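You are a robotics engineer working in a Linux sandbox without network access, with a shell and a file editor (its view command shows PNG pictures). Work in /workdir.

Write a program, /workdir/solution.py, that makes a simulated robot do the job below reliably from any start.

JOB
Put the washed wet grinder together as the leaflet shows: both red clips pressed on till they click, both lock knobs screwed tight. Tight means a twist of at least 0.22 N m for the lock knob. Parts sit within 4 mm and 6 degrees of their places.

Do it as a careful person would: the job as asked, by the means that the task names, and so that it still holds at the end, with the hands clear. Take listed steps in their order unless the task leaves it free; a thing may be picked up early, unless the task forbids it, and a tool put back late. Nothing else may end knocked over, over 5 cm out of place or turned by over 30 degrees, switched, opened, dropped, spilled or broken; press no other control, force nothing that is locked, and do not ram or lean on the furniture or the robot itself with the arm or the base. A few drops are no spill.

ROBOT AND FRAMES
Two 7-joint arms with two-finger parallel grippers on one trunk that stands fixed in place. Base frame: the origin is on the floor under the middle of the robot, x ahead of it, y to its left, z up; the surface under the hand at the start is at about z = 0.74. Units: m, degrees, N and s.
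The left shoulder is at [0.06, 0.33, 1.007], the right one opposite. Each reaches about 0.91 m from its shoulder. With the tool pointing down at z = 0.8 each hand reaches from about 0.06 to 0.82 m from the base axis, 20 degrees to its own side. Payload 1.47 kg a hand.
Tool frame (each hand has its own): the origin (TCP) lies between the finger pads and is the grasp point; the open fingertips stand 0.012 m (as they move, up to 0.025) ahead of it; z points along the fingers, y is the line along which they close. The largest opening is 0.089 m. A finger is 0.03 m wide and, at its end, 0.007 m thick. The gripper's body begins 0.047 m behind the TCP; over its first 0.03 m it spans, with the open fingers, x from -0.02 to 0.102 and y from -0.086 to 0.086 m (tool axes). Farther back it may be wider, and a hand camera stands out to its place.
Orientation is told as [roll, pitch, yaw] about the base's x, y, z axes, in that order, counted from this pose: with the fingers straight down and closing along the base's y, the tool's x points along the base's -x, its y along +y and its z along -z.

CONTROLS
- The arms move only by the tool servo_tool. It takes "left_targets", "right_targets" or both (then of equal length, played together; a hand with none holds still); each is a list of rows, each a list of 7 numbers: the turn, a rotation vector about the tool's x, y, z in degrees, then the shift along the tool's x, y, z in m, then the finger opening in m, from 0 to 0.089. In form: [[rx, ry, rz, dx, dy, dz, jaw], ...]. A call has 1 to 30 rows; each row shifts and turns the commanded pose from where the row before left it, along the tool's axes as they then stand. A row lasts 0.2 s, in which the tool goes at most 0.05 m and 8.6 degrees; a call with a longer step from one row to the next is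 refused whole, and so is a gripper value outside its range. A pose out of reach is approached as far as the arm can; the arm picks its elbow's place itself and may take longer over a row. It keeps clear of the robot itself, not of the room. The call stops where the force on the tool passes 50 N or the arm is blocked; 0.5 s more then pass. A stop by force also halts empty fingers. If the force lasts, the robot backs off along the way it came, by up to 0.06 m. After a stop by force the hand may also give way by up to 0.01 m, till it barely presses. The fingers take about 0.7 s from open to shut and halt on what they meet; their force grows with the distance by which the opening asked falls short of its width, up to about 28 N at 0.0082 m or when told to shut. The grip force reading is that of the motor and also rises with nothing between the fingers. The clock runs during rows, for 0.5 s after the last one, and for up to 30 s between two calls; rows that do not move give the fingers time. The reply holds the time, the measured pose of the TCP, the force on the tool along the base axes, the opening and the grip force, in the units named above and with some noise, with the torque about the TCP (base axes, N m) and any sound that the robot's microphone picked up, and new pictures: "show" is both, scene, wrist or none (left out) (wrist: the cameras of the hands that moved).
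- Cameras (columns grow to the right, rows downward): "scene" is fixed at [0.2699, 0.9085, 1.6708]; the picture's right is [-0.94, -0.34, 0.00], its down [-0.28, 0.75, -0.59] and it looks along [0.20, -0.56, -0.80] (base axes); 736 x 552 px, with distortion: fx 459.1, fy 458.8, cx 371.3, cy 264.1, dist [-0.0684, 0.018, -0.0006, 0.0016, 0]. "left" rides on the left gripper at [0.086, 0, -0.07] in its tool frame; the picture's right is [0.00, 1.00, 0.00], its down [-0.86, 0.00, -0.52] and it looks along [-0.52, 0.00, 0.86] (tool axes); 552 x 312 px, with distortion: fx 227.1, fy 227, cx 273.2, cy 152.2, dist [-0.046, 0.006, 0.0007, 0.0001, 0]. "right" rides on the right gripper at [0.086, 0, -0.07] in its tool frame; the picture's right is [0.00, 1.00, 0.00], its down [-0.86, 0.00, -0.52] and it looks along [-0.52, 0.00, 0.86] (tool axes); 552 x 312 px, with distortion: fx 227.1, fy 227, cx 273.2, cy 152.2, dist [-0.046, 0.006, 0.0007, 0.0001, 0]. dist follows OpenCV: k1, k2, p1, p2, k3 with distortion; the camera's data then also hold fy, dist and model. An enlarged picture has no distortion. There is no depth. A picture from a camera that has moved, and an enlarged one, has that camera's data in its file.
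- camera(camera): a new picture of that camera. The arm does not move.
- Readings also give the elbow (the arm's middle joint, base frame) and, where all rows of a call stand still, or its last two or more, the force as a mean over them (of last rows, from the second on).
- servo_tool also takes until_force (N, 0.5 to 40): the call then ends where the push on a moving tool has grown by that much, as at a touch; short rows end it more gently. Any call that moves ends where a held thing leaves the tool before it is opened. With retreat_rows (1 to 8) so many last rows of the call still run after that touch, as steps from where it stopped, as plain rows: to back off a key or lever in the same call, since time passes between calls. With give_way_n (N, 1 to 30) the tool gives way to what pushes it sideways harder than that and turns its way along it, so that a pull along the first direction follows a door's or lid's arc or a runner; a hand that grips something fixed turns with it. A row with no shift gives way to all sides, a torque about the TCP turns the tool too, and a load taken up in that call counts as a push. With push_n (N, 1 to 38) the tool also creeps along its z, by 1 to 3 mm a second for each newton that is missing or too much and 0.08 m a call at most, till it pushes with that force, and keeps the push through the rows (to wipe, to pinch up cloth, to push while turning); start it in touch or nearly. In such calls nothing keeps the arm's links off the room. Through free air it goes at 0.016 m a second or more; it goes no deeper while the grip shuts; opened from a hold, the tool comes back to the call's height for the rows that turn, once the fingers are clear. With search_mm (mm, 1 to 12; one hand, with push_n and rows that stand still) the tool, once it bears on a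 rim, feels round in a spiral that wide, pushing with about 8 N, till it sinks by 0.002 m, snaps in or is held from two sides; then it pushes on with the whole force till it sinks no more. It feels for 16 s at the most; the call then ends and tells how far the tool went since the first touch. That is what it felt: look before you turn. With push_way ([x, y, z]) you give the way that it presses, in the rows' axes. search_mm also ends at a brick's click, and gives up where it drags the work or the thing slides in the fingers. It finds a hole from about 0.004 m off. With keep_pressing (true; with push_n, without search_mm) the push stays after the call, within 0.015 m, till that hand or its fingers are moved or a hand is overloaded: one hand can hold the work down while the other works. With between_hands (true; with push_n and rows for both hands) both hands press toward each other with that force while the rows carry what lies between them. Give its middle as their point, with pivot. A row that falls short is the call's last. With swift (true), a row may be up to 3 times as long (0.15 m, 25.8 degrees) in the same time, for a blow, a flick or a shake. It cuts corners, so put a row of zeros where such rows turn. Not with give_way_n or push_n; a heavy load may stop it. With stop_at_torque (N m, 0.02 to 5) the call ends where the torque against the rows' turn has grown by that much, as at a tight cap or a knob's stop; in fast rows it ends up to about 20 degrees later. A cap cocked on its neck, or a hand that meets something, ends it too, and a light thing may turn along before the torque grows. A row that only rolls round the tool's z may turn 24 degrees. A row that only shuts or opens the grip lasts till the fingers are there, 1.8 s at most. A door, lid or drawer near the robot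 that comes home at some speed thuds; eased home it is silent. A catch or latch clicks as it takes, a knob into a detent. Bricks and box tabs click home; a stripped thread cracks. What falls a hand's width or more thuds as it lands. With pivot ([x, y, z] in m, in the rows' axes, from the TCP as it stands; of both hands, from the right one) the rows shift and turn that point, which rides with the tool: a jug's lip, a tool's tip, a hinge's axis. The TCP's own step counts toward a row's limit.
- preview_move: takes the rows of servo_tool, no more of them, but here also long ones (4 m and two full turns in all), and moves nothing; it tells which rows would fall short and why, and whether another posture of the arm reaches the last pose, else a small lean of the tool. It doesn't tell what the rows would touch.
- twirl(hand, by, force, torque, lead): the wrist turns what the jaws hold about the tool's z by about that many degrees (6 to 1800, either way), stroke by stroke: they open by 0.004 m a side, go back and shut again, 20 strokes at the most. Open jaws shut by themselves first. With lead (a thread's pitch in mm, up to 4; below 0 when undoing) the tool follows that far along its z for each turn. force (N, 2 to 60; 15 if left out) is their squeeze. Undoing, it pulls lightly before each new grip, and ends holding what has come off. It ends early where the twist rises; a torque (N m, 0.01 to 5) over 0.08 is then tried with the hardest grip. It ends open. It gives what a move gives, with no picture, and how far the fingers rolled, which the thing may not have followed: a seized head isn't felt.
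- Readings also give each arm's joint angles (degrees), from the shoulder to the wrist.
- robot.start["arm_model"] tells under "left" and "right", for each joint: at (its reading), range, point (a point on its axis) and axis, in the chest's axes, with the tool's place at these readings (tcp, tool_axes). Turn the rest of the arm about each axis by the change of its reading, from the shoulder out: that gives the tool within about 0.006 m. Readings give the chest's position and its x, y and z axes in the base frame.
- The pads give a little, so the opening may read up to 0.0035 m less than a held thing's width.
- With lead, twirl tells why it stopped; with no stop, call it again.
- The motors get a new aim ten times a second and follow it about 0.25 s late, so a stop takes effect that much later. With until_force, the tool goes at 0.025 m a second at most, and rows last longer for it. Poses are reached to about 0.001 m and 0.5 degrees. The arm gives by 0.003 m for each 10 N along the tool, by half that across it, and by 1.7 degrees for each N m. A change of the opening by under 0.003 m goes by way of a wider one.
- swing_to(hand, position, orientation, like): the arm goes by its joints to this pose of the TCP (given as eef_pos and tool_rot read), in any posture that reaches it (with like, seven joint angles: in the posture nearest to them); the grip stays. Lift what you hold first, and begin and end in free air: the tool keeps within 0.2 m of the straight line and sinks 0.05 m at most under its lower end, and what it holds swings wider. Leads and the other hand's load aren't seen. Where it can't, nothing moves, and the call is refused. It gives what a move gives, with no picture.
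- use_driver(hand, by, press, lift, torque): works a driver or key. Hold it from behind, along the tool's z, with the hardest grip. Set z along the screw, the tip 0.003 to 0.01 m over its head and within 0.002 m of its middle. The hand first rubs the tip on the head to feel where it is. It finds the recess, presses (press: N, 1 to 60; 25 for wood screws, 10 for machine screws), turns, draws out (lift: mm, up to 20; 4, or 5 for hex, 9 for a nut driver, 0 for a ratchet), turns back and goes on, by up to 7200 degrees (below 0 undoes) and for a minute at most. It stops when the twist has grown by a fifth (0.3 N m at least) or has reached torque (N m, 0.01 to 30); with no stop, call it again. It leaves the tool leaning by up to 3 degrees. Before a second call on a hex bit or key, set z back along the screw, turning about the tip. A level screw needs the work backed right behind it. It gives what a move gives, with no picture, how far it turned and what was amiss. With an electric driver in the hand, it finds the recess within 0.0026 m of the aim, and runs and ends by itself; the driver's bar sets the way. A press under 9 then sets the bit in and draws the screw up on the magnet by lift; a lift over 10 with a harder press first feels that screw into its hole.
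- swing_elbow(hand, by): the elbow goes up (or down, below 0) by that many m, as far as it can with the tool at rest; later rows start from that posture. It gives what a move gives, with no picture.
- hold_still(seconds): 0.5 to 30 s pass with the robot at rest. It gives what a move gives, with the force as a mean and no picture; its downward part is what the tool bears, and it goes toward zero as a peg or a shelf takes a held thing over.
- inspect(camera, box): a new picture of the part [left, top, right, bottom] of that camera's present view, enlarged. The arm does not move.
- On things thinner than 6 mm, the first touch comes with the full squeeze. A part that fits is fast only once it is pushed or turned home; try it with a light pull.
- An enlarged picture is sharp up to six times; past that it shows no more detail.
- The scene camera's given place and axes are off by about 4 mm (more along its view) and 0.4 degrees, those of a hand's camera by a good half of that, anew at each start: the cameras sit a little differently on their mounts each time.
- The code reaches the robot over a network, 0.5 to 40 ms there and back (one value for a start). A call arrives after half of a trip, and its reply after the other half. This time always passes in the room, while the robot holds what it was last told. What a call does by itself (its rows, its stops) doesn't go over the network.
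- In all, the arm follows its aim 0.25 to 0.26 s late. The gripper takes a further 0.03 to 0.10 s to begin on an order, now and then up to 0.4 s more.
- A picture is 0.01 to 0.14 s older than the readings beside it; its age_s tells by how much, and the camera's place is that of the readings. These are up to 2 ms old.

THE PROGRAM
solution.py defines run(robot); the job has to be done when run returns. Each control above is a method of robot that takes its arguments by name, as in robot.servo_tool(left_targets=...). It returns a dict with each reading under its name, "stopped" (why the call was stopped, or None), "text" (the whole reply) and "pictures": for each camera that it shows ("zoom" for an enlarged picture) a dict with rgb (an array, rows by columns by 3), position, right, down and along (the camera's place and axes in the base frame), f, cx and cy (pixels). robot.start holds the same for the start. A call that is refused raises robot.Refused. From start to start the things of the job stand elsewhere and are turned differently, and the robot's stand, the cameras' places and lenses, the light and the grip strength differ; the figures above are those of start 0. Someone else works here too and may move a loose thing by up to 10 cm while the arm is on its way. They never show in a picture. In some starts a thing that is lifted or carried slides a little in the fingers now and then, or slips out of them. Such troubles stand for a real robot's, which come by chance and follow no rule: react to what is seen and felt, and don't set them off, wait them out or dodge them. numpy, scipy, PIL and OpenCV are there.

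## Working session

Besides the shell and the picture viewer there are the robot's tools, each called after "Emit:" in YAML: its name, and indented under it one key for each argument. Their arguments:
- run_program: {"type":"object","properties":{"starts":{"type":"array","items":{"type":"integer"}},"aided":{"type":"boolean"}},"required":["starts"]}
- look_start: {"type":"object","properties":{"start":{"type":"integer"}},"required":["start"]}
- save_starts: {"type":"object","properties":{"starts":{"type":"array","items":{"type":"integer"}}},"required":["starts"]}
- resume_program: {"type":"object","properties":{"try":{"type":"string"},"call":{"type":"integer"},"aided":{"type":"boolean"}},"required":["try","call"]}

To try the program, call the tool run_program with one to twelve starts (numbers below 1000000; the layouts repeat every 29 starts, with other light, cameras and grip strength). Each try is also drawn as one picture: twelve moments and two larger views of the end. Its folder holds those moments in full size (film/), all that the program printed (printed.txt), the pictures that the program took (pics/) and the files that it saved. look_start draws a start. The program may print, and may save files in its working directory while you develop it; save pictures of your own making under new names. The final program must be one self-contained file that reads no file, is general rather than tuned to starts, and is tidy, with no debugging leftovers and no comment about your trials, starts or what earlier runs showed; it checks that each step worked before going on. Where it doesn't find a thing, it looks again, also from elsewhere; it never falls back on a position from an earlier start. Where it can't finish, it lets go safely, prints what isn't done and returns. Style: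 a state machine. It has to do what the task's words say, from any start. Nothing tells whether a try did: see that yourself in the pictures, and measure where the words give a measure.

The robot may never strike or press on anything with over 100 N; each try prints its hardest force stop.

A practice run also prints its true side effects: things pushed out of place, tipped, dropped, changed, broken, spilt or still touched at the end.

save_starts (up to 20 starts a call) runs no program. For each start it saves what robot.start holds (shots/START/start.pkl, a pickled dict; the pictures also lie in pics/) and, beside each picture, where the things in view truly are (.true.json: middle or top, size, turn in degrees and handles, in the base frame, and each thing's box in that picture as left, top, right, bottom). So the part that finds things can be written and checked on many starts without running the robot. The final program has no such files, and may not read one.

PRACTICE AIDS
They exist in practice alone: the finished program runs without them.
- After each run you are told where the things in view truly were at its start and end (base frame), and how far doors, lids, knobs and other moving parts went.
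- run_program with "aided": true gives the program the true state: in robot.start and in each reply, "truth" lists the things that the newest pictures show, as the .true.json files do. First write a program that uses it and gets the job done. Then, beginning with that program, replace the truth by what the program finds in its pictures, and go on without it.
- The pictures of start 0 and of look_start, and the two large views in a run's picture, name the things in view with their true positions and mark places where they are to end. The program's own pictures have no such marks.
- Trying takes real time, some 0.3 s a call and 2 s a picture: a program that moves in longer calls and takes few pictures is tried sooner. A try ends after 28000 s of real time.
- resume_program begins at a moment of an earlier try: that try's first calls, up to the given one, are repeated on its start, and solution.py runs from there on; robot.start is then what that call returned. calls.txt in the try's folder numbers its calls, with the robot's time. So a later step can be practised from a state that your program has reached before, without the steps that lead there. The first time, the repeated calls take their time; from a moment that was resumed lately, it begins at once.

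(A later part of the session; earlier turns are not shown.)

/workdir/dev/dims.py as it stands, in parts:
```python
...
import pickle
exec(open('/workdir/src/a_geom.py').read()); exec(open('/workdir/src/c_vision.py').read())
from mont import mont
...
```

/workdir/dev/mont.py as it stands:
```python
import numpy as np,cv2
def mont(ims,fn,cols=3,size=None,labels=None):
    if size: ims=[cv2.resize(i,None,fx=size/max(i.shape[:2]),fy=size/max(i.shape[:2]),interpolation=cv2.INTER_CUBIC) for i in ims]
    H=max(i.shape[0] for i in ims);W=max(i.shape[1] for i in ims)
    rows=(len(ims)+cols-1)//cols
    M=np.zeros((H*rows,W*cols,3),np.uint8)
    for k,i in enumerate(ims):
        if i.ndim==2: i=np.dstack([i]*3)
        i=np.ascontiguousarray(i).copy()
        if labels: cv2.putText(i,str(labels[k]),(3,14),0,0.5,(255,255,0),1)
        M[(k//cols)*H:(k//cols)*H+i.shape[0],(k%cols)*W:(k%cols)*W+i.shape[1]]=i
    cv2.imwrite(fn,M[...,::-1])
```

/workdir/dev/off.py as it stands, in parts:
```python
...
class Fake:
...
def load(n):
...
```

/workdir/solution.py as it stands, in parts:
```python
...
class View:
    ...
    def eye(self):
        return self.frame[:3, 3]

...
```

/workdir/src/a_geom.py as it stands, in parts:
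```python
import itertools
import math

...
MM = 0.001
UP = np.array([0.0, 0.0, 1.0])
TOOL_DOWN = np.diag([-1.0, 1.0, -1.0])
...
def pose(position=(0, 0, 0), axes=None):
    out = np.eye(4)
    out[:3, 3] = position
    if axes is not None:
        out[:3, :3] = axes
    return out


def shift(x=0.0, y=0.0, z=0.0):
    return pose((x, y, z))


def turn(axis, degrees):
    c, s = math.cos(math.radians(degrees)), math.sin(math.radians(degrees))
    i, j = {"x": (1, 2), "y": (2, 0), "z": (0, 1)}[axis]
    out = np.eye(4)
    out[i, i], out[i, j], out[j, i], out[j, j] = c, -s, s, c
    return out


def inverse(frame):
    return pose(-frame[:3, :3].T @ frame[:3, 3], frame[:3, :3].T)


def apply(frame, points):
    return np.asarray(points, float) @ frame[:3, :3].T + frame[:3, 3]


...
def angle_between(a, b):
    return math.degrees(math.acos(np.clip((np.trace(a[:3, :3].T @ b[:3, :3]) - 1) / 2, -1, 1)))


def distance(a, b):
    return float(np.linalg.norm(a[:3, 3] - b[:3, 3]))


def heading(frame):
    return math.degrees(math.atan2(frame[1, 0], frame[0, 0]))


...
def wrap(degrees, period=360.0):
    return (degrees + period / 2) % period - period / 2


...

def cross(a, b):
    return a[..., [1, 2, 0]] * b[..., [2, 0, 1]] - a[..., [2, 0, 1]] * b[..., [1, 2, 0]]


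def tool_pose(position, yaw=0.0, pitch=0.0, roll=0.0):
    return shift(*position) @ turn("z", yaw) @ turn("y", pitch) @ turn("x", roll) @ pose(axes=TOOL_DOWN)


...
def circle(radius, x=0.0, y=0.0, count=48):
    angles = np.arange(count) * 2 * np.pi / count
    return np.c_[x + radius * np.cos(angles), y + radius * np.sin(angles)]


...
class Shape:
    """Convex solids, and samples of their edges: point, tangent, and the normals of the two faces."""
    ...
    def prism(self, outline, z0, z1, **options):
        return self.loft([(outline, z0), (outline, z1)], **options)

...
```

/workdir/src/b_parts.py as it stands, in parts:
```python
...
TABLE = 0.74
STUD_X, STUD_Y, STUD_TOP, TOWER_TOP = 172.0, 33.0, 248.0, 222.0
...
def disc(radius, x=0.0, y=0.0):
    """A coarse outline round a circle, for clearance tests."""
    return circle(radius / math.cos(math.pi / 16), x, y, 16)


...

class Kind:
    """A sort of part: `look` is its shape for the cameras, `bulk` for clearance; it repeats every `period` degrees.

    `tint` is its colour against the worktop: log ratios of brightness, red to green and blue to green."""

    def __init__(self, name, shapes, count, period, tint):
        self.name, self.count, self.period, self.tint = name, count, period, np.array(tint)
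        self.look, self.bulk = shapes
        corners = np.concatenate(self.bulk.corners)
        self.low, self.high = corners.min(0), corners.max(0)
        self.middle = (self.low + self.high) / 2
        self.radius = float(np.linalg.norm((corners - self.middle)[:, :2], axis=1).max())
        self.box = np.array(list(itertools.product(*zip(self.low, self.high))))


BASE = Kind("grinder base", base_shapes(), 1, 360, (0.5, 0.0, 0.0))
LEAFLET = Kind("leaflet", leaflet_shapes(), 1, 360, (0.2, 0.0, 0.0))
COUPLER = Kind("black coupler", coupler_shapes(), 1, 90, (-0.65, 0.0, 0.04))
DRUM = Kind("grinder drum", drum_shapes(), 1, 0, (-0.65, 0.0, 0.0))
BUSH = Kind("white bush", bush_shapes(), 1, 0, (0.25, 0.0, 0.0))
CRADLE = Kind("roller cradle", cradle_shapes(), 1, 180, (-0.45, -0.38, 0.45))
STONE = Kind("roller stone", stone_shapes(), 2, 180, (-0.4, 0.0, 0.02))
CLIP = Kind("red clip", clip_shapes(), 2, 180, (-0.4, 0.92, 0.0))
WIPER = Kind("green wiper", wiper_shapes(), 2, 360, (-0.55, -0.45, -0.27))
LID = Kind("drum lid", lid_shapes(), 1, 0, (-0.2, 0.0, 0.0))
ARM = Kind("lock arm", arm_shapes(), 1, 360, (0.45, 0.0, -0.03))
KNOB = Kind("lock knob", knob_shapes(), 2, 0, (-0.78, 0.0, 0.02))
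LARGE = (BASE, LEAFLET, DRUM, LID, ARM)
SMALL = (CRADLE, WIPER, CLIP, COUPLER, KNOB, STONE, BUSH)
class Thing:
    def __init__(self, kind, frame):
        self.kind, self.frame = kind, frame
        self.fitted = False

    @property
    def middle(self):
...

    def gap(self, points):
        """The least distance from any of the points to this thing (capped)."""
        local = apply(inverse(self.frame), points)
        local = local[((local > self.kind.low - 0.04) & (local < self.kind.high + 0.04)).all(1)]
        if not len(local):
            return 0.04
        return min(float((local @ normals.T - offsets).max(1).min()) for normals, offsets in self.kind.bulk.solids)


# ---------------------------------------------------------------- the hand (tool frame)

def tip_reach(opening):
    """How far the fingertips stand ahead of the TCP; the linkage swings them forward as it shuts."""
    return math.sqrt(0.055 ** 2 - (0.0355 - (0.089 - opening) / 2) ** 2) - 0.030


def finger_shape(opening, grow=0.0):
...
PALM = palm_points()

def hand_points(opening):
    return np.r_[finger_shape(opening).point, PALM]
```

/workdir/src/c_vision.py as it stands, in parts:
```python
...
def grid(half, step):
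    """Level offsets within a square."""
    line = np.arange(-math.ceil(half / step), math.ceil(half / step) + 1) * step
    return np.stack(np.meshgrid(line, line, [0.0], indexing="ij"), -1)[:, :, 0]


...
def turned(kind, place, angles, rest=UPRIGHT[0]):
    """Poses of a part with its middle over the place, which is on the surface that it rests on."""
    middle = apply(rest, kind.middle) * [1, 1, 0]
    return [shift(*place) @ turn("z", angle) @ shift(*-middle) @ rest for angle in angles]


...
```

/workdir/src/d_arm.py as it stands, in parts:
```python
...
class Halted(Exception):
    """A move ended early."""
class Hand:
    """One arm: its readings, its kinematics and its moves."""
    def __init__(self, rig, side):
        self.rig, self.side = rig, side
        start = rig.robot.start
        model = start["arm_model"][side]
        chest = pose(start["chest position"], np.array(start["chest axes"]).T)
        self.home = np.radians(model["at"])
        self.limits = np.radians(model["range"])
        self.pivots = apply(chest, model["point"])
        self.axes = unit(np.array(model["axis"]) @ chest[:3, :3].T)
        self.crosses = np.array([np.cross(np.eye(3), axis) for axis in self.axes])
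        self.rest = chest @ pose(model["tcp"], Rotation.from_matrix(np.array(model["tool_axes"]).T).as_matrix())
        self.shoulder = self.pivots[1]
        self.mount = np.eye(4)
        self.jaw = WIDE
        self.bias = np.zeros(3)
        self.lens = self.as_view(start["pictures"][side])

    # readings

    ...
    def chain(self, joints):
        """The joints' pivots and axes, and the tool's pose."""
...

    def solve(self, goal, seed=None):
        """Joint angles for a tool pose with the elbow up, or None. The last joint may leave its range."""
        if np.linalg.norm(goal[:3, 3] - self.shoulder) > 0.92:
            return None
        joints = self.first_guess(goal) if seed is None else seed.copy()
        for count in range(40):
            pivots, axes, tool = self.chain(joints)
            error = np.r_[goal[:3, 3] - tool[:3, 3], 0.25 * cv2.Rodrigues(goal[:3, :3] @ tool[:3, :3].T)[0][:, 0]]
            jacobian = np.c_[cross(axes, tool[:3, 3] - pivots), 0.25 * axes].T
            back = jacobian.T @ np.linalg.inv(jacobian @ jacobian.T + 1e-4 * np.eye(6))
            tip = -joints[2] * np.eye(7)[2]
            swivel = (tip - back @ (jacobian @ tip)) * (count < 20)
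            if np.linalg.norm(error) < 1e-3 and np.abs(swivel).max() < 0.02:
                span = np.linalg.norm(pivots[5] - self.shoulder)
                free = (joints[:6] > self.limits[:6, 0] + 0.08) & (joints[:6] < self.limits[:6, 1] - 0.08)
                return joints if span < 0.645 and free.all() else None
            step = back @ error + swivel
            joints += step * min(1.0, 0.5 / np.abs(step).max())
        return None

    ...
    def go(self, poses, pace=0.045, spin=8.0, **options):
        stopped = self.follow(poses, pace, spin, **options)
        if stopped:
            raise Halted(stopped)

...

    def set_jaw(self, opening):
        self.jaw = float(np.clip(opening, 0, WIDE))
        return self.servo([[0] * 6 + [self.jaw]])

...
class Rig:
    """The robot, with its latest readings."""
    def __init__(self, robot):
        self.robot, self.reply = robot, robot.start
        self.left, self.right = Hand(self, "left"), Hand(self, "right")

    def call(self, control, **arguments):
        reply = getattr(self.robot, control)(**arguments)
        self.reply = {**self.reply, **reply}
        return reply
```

```bash
cd /workdir; python3 - <<'E'
s=open('/workdir/src/d_arm.py').read()
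old=s[s.index("    def solve(self"):s.index("    # moves")]
new='''    def solve(self, goal, joints, level_elbow=False):
        """The joint angles for a tool pose that are nearest to those given, or None."""
        joints = joints.copy()
        for count in range(30):
            pivots, axes, tool = self.chain(joints)
            error = np.r_[goal[:3, 3] - tool[:3, 3], 0.25 * cv2.Rodrigues(goal[:3, :3] @ tool[:3, :3].T)[0][:, 0]]
            jacobian = np.c_[cross(axes, tool[:3, 3] - pivots), 0.25 * axes].T
            back = jacobian.T @ np.linalg.inv(jacobian @ jacobian.T + 1e-4 * np.eye(6))
            untwist = -joints[2] * np.eye(7)[2] * (level_elbow and count < 15)
            swivel = untwist - back @ (jacobian @ untwist)
            if np.linalg.norm(error) < 1e-3 and np.abs(swivel).max() < 0.02:
                free = (joints[:6] > self.limits[:6, 0] + 0.1) & (joints[:6] < self.limits[:6, 1] - 0.1)
                return joints if free.all() and np.linalg.norm(pivots[5] - self.shoulder) < 0.645 else None
            step = back @ error + swivel
            joints += step * min(1.0, 0.5 / np.abs(step).max())
        return None

    def posture(self, goal):
        """Joint angles for a tool pose with the elbow up, or None."""
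        x, y, z = goal[:3, 3] - 0.247 * goal[:3, 2] - self.shoulder
        if math.hypot(x, y, z) > 0.73:
            return None
        joints = np.array([math.atan2(y, x) * self.axes[0, 2], 0.3, 0.0, 1.2, 0.0, 0.9, 0.0])
        _, axes, tool = self.chain(joints)
        joints[6] = math.atan2(cross(tool[:3, 0], goal[:3, 0]) @ axes[6], tool[:3, 0] @ goal[:3, 0])
        joints = self.solve(goal, joints, level_elbow=True)
        if joints is None:
            return None
        joints[6] = wrap(joints[6], 2 * np.pi)
        return joints if abs(joints[6]) < math.radians(160) else None

    def links(self, joints):
        """Points along the middle of the arm, from the elbow to the gripper."""
        pivots, axes, tool = self.chain(joints)
        knee = apply(tool, [0, 0, -0.247])
        lines = [(pivots[2], pivots[3], 2), (pivots[3], pivots[5], 10), (pivots[5], knee, 3),
                 (knee, apply(tool, [0, 0, -0.19]), 3), (pivots[5] - 0.03 * axes[5], pivots[5] + 0.03 * axes[5], 2)]
        return np.concatenate([np.linspace(a, b, count) for a, b, count in lines])

    def outline(self, joints):
        """Like links, with the gripper and its camera."""
        gripper = [[0, 0, -0.12], [0, 0.035, -0.05], [0, -0.035, -0.05], [0, 0, -0.02], [0.055, 0, -0.09]]
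        return np.r_[self.links(joints), apply(self.chain(joints)[2], gripper)]

    def sweep(self, goal, goal_joints, bulge=0.0):
        """Poses from the present one to the goal, round the shoulder, the wrist turning the way its range allows."""
        ends = []
        for frame, joints in ((self.tool, self.joints), (goal, goal_joints)):
            x, y, z = frame[:3, 3] - self.shoulder
            yaw, pitch, roll = Rotation.from_matrix(frame[:3, :3] @ TOOL_DOWN).as_euler("ZYX", degrees=True)
            pivots = self.chain(joints)[0]
            forearm = pivots[5] - pivots[3]
            spin = math.degrees(math.atan2(forearm[1], forearm[0]) + joints[6] * self.axes[6, 2]) + 180
            ends.append(np.array([math.hypot(x, y), math.atan2(y, x), z, spin + wrap(yaw - spin), pitch, roll]))
        first, change = ends[0], ends[1] - ends[0]
        length = math.hypot(change[0], (first[0] + change[0] / 2) * change[1], change[2], 2 * bulge)
        poses = []
        for share in np.linspace(0, 1, 2 + int(max(length / 0.02, np.abs(change[3:]).sum() / 10))):
            radius, bearing, z, *angles = first + share * change
            radius += bulge * math.sin(math.pi * share)
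            poses.append(tool_pose(self.shoulder + [radius * math.cos(bearing), radius * math.sin(bearing), z], *angles))
        return poses

'''
s=s.replace(old,new)
s=s.replace('''    def set_jaw(self''','''    def raise_elbow(self):
        level = self.posture(self.tool)
        if level is None or np.linalg.norm(self.chain(level)[0][3] - self.chain(self.joints)[0][3]) > 0.03:
            self.rig.call("swing_elbow", hand=self.side, by=0.15)

    def set_jaw(self''')
s=s.replace('''        self.left, self.right = Hand(self, "left"), Hand(self, "right")
''','''        self.hands = self.left, self.right = Hand(self, "left"), Hand(self, "right")

    def other(self, hand):
        return self.right if hand is self.left else self.left
''')
s=s.replace('''        self.bias = np.zeros(3)
''','''        self.bias = np.zeros(3)
        self.load = None
        self.park = tool_pose((0.36, math.copysign(0.44, self.shoulder[1]), TABLE + 0.36), 180)
''')
open('/workdir/src/d_arm.py','w').write(s)
s=open('/workdir/src/b_parts.py').read()
s=s.replace('''class Kind:''','''def pedestal_shapes():
    shape = Shape(20).prism(disc(70), 0, 330)
    return shape, shape


class Kind:''')
s=s.replace('''LARGE = (''','''PEDESTAL = Kind("arm pedestal", pedestal_shapes(), 2, 0, (0.5, 0.0, 0.0))
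LARGE = (''')
s=s.replace('''def hand_points(opening):
    return np.r_[finger_shape(opening).point, PALM]''','''@functools.lru_cache(maxsize=None)
def hand_points(millimetres):
    """Points on the fingertips, and on the rest of the hand, at that opening."""
    points = finger_shape(millimetres * MM).point
    low = points[:, 2] > tip_reach(millimetres * MM) - 0.0385
    return points[low], np.r_[points[~low], PALM]''')
s=s.replace("        self.fitted = False\n","        self.fitted = False\n        self.in_hand = None\n")
open('/workdir/src/b_parts.py','w').write(s)
s=open('/workdir/src/a_geom.py').read()
s=s.replace("import itertools\n","import functools\nimport itertools\n")
s=s.replace('''def cross(a, b):''','''def raised(frame, height):
    return shift(z=height) @ frame


def cross(a, b):''')
open('/workdir/src/a_geom.py','w').write(s)
E
cat > src/e_bench.py <<'E'


# ---------------------------------------------------------------- room to move

LINK_RADIUS = 0.06
SIDE_ROOM = 0.565


class Bench:
    """What stands on the worktop, and the ways round it."""

    def __init__(self, rig):
        self.rig = rig
        self.things = [Thing(PEDESTAL, shift(*hand.shoulder[:2], TABLE)) for hand in rig.hands]

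    def all(self, kind):
        return [thing for thing in self.things if thing.kind is kind]

    def one(self, kind):
        return self.all(kind)[0]

    def screens(self, *skip):
        return [(thing.kind.bulk, thing.frame) for thing in self.things if thing not in skip]

    def gap(self, points, skip=(), cap=0.04):
        """The least distance from the points to any thing, or to the side of the work space."""
        low, high = points.min(0), points.max(0)
        side = min([-SIDE_ROOM] + [thing.middle[1] - 0.15 for thing in self.things])
        gaps = [cap, low[1] - side]
        for thing in self.things:
            middle, size = thing.middle, np.linalg.norm(thing.kind.high - thing.kind.middle) + cap
            if thing not in skip and (low < middle + size).all() and (high > middle - size).all():
                gaps.append(thing.gap(points, cap))
        return min(gaps)

    def arm_fits(self, hand, joints, other_joints):
        """Whether the arm's links keep off the things and the other arm."""
        links = hand.links(joints)
        apart = np.linalg.norm(hand.outline(joints)[:, None] - self.rig.other(hand).outline(other_joints), axis=2)
        skip = self.all(PEDESTAL) + [hand.load]
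        return (apart.min() > 2 * LINK_RADIUS + 0.02 and links[:, 0].min() > -0.2
                and self.gap(links, skip, 0.1) > LINK_RADIUS)

    def body(self, hand):
        """Points on the hand and on what it holds, in the tool's frame."""
        parts = list(hand_points(round(hand.width / MM)))
        if hand.load:
            parts.append(apply(hand.load.in_hand, hand.load.kind.bulk.point))
        return np.concatenate(parts)

    def clearance(self, hand, body, frame):
        points = apply(frame, body)
        return min(self.gap(points, [hand.load]), points[:, 2].min() - TABLE)

    def arch(self, hand, poses, margin):
        """The poses, lifted like a taut string over what stands in the way."""
        body = self.body(hand)
        ends = [self.clearance(hand, body, frame) - MM for frame in (poses[0], poses[-1])]
        heights = []
        for count, frame in enumerate(poses):
            wanted = min(margin, ends[0] + 0.006 * count, ends[1] + 0.006 * (len(poses) - 1 - count))
            lift = next((lift for lift in np.arange(0, 0.4, 0.012)
                         if self.clearance(hand, body, raised(frame, lift)) >= wanted), None)
            if lift is None:
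                return None
            heights.append(frame[2, 3] + lift)
        lifted = [height > frame[2, 3] for height, frame in zip(heights, poses)]
        heights = [max([heights[i]] + [heights[k] for k in (i - 1, i + 1) if 0 <= k < len(poses) and lifted[k]])
                   for i in range(len(poses))]
        for i, k in itertools.combinations(range(len(poses)), 2):
            heights[i:k + 1] = np.maximum(heights[i:k + 1], np.linspace(heights[i], heights[k], k + 1 - i))
        return [raised(frame, height - frame[2, 3]) for height, frame in zip(heights, poses)] + [poses[-1]]

    def passable(self, hand, poses):
        joints, other_joints = hand.joints, self.rig.other(hand).joints
        for count, frame in enumerate(poses):
            joints = hand.solve(frame, joints)
            if joints is None or abs(joints[6]) > max(math.radians(171), abs(hand.joints[6])):
                return False
            if count > 1 and not self.arm_fits(hand, joints, other_joints):
                return False
        return True

    def route(self, hand, goal):
        """A clear way for the hand to the goal, or None."""
        goal_joints = hand.posture(goal)
        if goal_joints is None:
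            return None
        for margin, bulge in itertools.product((0.03, 0.014), (0.0, -0.08, 0.07, -0.16)):
            poses = self.arch(hand, hand.sweep(goal, goal_joints, bulge), margin)
            if poses and self.passable(hand, poses):
                return poses
        return None

    def travel(self, hand, goal):
        """Take the hand to the goal; tells whether there was a way."""
        if distance(hand.tool, goal) < 2 * MM and angle_between(hand.tool, goal) < 1:
            return True
        hand.raise_elbow()
        poses = self.route(hand, goal)
        if poses:
            hand.go(poses, 0.035 if hand.load else 0.048, 7.0 if hand.load else 8.4)
        return bool(poses)

    def make_way(self, hand):
        """Park the hand that isn't about to work."""
        other = self.rig.other(hand)
        if not self.travel(other, other.park):
            raise Halted(f"the {other.side} hand has no way to its resting place")


# ---------------------------------------------------------------- grips

class Handle:
    """Where a part is gripped (mm, its own frame): the fingers shut across `width` at `centres`.

    They reach down to `lowest`; `yaws` are the ways the tool may face."""

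    def __init__(self, width, centres, lowest, yaws):
        self.width, self.centres, self.lowest, self.yaws = width * MM, np.array(centres) * MM, lowest * MM, yaws

    def grips(self, pitch):
        """Poses of the tool in the part's frame."""
        grips = []
        for centre, yaw in itertools.product(self.centres, self.yaws):
            frame = tool_pose(centre, yaw, pitch)
            corners = apply(frame, [[x, 0, tip_reach(self.width)] for x in (-0.015, 0.015)])
            grips.append(frame @ shift(z=(corners[:, 2].min() - self.lowest) / -frame[2, 2]))
        return grips


ANY_WAY = range(0, 360, 15)
HANDLES = {
    COUPLER: Handle(56, [(0, 0, 8)], 2.5, ANY_WAY),
    DRUM: Handle(12, [(0, 0, 44)], 28, ANY_WAY),
    BUSH: Handle(22, [(0, 0, 7)], 2.5, ANY_WAY),
    CRADLE: Handle(20, [(0, 0, 85)], 68, ANY_WAY),
    STONE: Handle(56, [(0, 0, 28)], 19, (0, 180)),
    CLIP: Handle(27, [(-4.5, 0, 10), (4.5, 0, 10)], 3.5, (0, 180)),
    WIPER: Handle(17.6, [(0, -3, 33)], 20, (90, 270)),
    LID: Handle(39, [(0, 0, 18)], 12, ANY_WAY),
    ARM: Handle(40, [(105, 0, 7), (80, 0, 7)], 2.5, (0, 180)),
    KNOB: Handle(32, [(0, 0, 14)], 6, ANY_WAY),
}
PITCHES = ((0,), (12, -12), (24, -24), (34, -34))
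IMPOSSIBLE = math.inf


class Move:
    """One part taken by one hand from where it lies to a target pose."""

    def __init__(self, cost, hand, thing, grip, opening, target):
        self.cost, self.hand, self.thing, self.grip, self.opening, self.target = cost, hand, thing, grip, opening, target


class Planner:
    """Chooses hands, grips and places."""

    def __init__(self, bench):
        self.bench, self.rig = bench, bench.rig
        self.parked = {hand: hand.posture(hand.park) for hand in self.rig.hands}

    def arm_cost(self, hand, tool, rise):
        cost = 0.0
        for frame in (tool, raised(tool, rise)):
            joints = hand.posture(frame)
            if joints is None or not self.bench.arm_fits(hand, joints, self.parked[self.rig.other(hand)]):
                return IMPOSSIBLE
            degrees = np.abs(np.degrees(joints))
            cost = max(cost, (max(0, degrees[6] - 120) / 30) ** 2 + (max(0, degrees[3] - 158) / 12) ** 2
                       + (max(0, 58 - degrees[3]) / 14) ** 2 + (max(0, degrees[4] - 50) / 30) ** 2)
        return cost

    def hand_cost(self, tool, openings, thing, frame):
        """The cost of how near the hand comes to things, with `thing` standing at `frame`."""
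        tips, rest = (apply(tool, np.concatenate(points))
                      for points in zip(*(hand_points(round(opening / MM)) for opening in openings)))
        tips, rest = (np.r_[points, points + 0.018 * UP] for points in (tips, rest))
        tip_gap = self.bench.gap(tips, [thing], 0.012)
        rest_gap = min(self.bench.gap(rest, [thing], 0.02), Thing(thing.kind, frame).gap(rest, 0.02),
                       rest[:, 2].min() - TABLE)
        if tip_gap < 1.2 * MM or rest_gap < 3.5 * MM or tips[:, 2].min() < TABLE + 1.5 * MM:
            return IMPOSSIBLE
        return (max(0, 0.01 - tip_gap) / 0.005) ** 2 + (max(0, 0.016 - rest_gap) / 0.007) ** 2

    def pick_cost(self, hand, thing, grip):
        """The cost of taking the thing with this grip, and the best opening."""
        tool, width = thing.frame @ grip, HANDLES[thing.kind].width
        cost = self.arm_cost(hand, tool, 0.06)
        if cost == IMPOSSIBLE:
            return cost, None
        return min((cost + extra + self.hand_cost(tool, (width, width + spare), thing, thing.frame), width + spare)
                   for spare, extra in ((0.018, 0.0), (0.009, 0.6)))

    def put_cost(self, hand, thing, grip, target, rise):
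        tool, width = target @ grip, HANDLES[thing.kind].width
        cost = self.arm_cost(hand, tool, rise)
        return cost if cost == IMPOSSIBLE else cost + self.hand_cost(tool, (width, width + RELEASE), thing, target)

    def best_move(self, hands, thing, targets, rise, pitches=PITCHES):
        """The best way to take the thing to any of the target poses, or None."""
        best = Move(IMPOSSIBLE, *[None] * 5)
        for tier, group in enumerate(pitches):
            for hand, pitch in itertools.product(hands, group):
                start = 0.8 * tier + 0.5 * (hand is self.rig.right)
                if start >= best.cost:
                    continue
                picks = [(*self.pick_cost(hand, thing, grip), grip) for grip in HANDLES[thing.kind].grips(pitch)]
                puts = {}
                for cost, opening, grip in sorted(picks, key=lambda pick: pick[0]):
                    for target in targets:
                        if start + cost < best.cost:
                            key = tuple(np.round(target @ grip, 3).flat)
                            if key not in puts:
                                puts[key] = self.put_cost(hand, thing, grip, target, rise)
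                            total = start + cost + puts[key] + angle_between(thing.frame, target) / 600
                            if total < best.cost:
                                best = Move(total, hand, thing, grip, opening, target)
        return best if best.hand else None

    def free_spots(self, thing):
        """Places among the parts with room round them, those in easy reach of both hands first."""
        spots = self.bench.area[np.linalg.norm(self.bench.area - thing.middle * [1, 1, 0] - TABLE * UP, axis=1) > 0.0]
        ring = np.c_[circle(thing.kind.radius, count=12), np.full(12, 0.005)]
        ring = np.r_[ring, ring * [0.5, 0.5, 1], [[0, 0, 0.005]]]
        ranked = []
        for spot in spots:
            room = self.bench.gap(spot + ring, [thing], 0.07)
            strain = sum((np.linalg.norm((spot - hand.shoulder)[:2]) - 0.48) ** 2 for hand in self.rig.hands)
            if room > 0.02:
                ranked.append((30 * strain + 20 * (0.07 - room), spot))
        kept = []
        for _, spot in sorted(ranked, key=lambda item: item[0]):
            if all(np.linalg.norm(spot - other) > 0.05 for other in kept):
                kept.append(spot)
        return kept

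    def relay(self, thing, targets, rise, pitches):
        """A move to a free spot from which the thing can be taken on to a target, or None."""
        kind, origin, best = thing.kind, thing.frame, None
        angles = range(0, kind.period, 45) if kind.period > 90 else [heading(origin)]
        for spot in self.free_spots(thing)[:8]:
            for staged in turned(kind, spot, angles):
                thing.frame = staged
                onward = self.best_move(self.rig.hands, thing, targets, rise, pitches[:2])
                thing.frame = origin
                if onward and (best is None or onward.cost < best.cost):
                    move = self.best_move(self.rig.hands, thing, alike(kind, staged), 0.05)
                    if move and (best is None or move.cost + onward.cost < best.cost):
                        best, best.cost = move, move.cost + onward.cost
            if best:
                return best
        return None


RELEASE = 0.008


def alike(kind, frame):
    """The poses in which a part looks the same."""
    return [frame @ turn("z", angle) for angle in range(0, 360, kind.period or 15)]
E
python3 - <<'E'
s=open('/workdir/src/b_parts.py').read()
old=s[s.index("    def gap(self, points):"):s.index("# ---------------------------------------------------------------- the hand (tool frame)")]
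s=s.replace(old,'''    def gap(self, points, cap):
        """The least distance from any of the points to this thing, if under `cap`."""
        local = apply(inverse(self.frame), points)
        local = local[((local > self.kind.low - cap) & (local < self.kind.high + cap)).all(1)]
        if not len(local):
            return cap
        return min(cap, *(float((local @ normals.T - offsets).max(1).min()) for normals, offsets in self.kind.bulk.solids))


''')
open('/workdir/src/b_parts.py','w').write(s)
E
cat > src/f_steps.py <<'E'


# ---------------------------------------------------------------- the leaflet's steps

class Step:
    """A part's seat: `seats` are poses in the frame of the `support`; it slides on over the last `entry` mm."""

    def __init__(self, kind, support, seats, entry, pitches=PITCHES):
        self.kind, self.support, self.seats, self.entry, self.pitches = kind, support, seats, entry * MM, pitches


def at(x, y, z):
    return shift(x * MM, y * MM, z * MM)


def both_sides(frame):
    return [frame, turn("z", 180) @ frame]


STEPS = (
    Step(COUPLER, BASE, [at(0, 0, 84.5)], 14),
    Step(DRUM, BASE, [at(0, 0, 86)], 15),
    Step(BUSH, DRUM, [at(0, 0, 24)], 36),
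    Step(CRADLE, DRUM, [at(0, 0, 31)], 24),
    Step(STONE, CRADLE, both_sides(at(49, 0, -7)), 44),
    Step(CLIP, CRADLE, both_sides(at(79.25, 0, 46)), 16),
    Step(WIPER, CRADLE, both_sides(at(0, 60, 7.4)), 27),
    Step(LID, DRUM, [at(0, 0, 106)], 43),
    Step(ARM, BASE, [at(0, 0, TOWER_TOP)], 26),
    Step(KNOB, BASE, [at(STUD_X, y, 235) for y in (-STUD_Y, STUD_Y)], 13, PITCHES[:1]),
)
E
cat > dev/plan_test.py <<'E'
exec(open('/workdir/dev/off.py').read())
def area(bench):
    from scipy.spatial import Delaunay
    P=np.array([t.middle[:2] for t in bench.things if t.kind not in (PEDESTAL,LEAFLET)])
    G=(grid(0.9,0.02).reshape(-1,3)+[0.5,0,TABLE]);return G[Delaunay(P).find_simplex(G[:,:2])>=0]
for n in map(int,sys.argv[1].split(',')):
    V,things,log=load(n);rig=Rig(Fake(n));bench=Bench(rig);bench.things+=things;bench.area=area(bench);pl=Planner(bench)
    out=[];T0=time.time()
    for step in STEPS:
        seats=list(step.seats)
        while seats:
            t0=time.time()
            sup=bench.one(step.support).frame
            if step.kind is CRADLE: sup=pose(sup[:3,3],bench.one(BASE).frame[:3,:3])@turn('z',90)
            targets=[f for s in seats for f in alike(step.kind,sup@s)]
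            th=[t for t in bench.all(step.kind) if not t.fitted][0]
            mv=pl.best_move(rig.hands,th,targets,step.entry+0.02,step.pitches);txt=''
            if mv is None or mv.cost>8:
                r=pl.relay(th,targets,step.entry+0.02,step.pitches)
                if r and (mv is None or r.cost+3<mv.cost):
                    th.frame=r.target;txt=f'RELAY({r.hand.side[0]},{r.cost:.1f},{th.middle[:2].round(2)})';mv=pl.best_move(rig.hands,th,targets,step.entry+0.02,step.pitches)
            if mv is None: out.append(f'{step.kind.name.split()[1]} FAIL');th.frame=targets[0]
            else:
                th.frame=mv.target;out.append(f'{step.kind.name.split()[1]} {txt}{mv.hand.side[0]} {mv.cost:.1f} p{math.degrees(math.acos(min(1,-mv.grip[2,2]))):.0f}')
            th.fitted=True;seats.pop(int(np.argmin([distance(sup@s,th.frame) for s in seats])))
    print(n,round(time.time()-T0),'s:',' | '.join(out),flush=True)
E
export OMP_NUM_THREADS=1 OPENBLAS_NUM_THREADS=1; time (python3 dev/plan_test.py 0,3,7 & python3 dev/plan_test.py 1,13,14; wait)
```

```text
1 72 s: coupler r 2.5 p0 | drum l 3.0 p12 | bush r 4.8 p12 | cradle l 8.2 p34 | stone FAIL | stone FAIL | clip r 6.3 p24 | clip RELAY(r,7.0,[ 0.42 -0.08])l 2.9 p12 | wiper l 2.1 p0 | wiper l 2.1 p0 | lid l 0.3 p0 | arm r 0.7 p0 | knob l 0.6 p0 | knob l 0.6 p0
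0 98 s: coupler l 2.1 p0 | drum l 3.0 p12 | bush r 4.8 p12 | cradle l 8.2 p34 | stone FAIL | stone FAIL | clip FAIL | clip l 2.9 p12 | wiper l 2.1 p0 | wiper l 2.2 p0 | lid l 0.3 p0 | arm r 0.5 p0 | knob r 1.5 p0 | knob l 0.6 p0
13 65 s: coupler l 2.8 p12 | drum l 3.0 p12 | bush l 4.1 p0 | cradle l 8.2 p34 | stone FAIL | stone FAIL | clip l 2.8 p12 | clip RELAY(l,3.7,[ 0.44 -0.02])l 2.8 p12 | wiper l 2.0 p0 | wiper l 2.1 p0 | lid l 2.4 p34 | arm l 1.8 p24 | knob RELAY(r,1.1,[ 0.44 -0.02])l 0.6 p0 | knob RELAY(r,1.1,[ 0.44 -0.02])l 0.6 p0
3 111 s: coupler l 2.2 p0 | drum l 3.0 p12 | bush l 4.1 p0 | cradle l 8.2 p34 | stone FAIL | stone FAIL | clip FAIL | clip l 2.9 p0 | wiper l 2.1 p0 | wiper l 2.3 p0 | lid l 0.3 p0 | arm r 2.2 p24 | knob r 1.1 p0 | knob r 2.4 p0
14 109 s: coupler l 2.8 p12 | drum l 3.0 p12 | bush l 4.2 p0 | cradle l 8.2 p34 | stone FAIL | stone FAIL | clip l 2.8 p12 | clip FAIL | wiper l 2.2 p0 | wiper l 5.1 p12 | lid l 1.1 p12 | arm r 1.4 p12 | knob r 1.1 p0 | knob RELAY(r,3.3,[0.4 0. ])l 2.8 p0
7 61 s: coupler r 4.1 p24 | drum l 2.9 p12 | bush l 5.6 p24 | cradle l 8.2 p34 | stone FAIL | stone FAIL | clip l 11.2 p34 | clip l 4.9 p0 | wiper l 2.1 p0 | wiper l 2.1 p0 | lid l 0.3 p0 | arm l 0.0 p0 | knob l 0.7 p0 | knob r 1.2 p0
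real	4m31.587s
user	8m33.175s
sys	0m1.072s
```

```bash
cd /workdir; python3 - <<'E'
s=open('/workdir/src/e_bench.py').read()
s=s.replace("Thing(thing.kind, frame).gap(rest, 0.02),","Thing(thing.kind, frame).gap(apply(tool, PALM), 0.02),")
open('/workdir/src/e_bench.py','w').write(s)
E
export OMP_NUM_THREADS=1 OPENBLAS_NUM_THREADS=1; python3 - <<'E'
exec(open('/workdir/dev/off.py').read())
V,things,log=load(3);rig=Rig(Fake(3));bench=Bench(rig);bench.things+=things
for step in STEPS:
    sup=bench.one(step.support).frame
    if step.kind is CRADLE: sup=pose(sup[:3,3],bench.one(BASE).frame[:3,:3])@turn('z',90)
    for th,seat in zip(bench.all(step.kind),step.seats):
        th.frame=sup@seat;H=HANDLES[step.kind]
        if th is bench.all(step.kind)[-1] and step.kind in (STONE,CLIP,WIPER,ARM,BUSH,CRADLE):
          for p in (0,12,-12):
            for gi,g in enumerate(H.grips(p)[:4 if len(H.yaws)<5 else 1]):
                tool=th.frame@g;o=[]
                for w in (H.width,H.width+RELEASE):
                    tips,rest=(apply(tool,x) for x in hand_points(round(w/MM)))
                    for nm,P in (('tip',tips),('rest',rest)):
                        gs=[(t.gap(P,0.02),t.kind.name.split()[1]) for t in bench.things if t is not th]
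                        o.append(nm+':'+','.join(f'{n}{x*1e3:.1f}' for x,n in sorted(gs)[:2] if x<0.012))
                print(step.kind.name,p,gi,' '.join(o))
E
```

```text
Traceback (most recent call last):
  File "<stdin>", line 15, in <module>
IndexError: list index out of range
```

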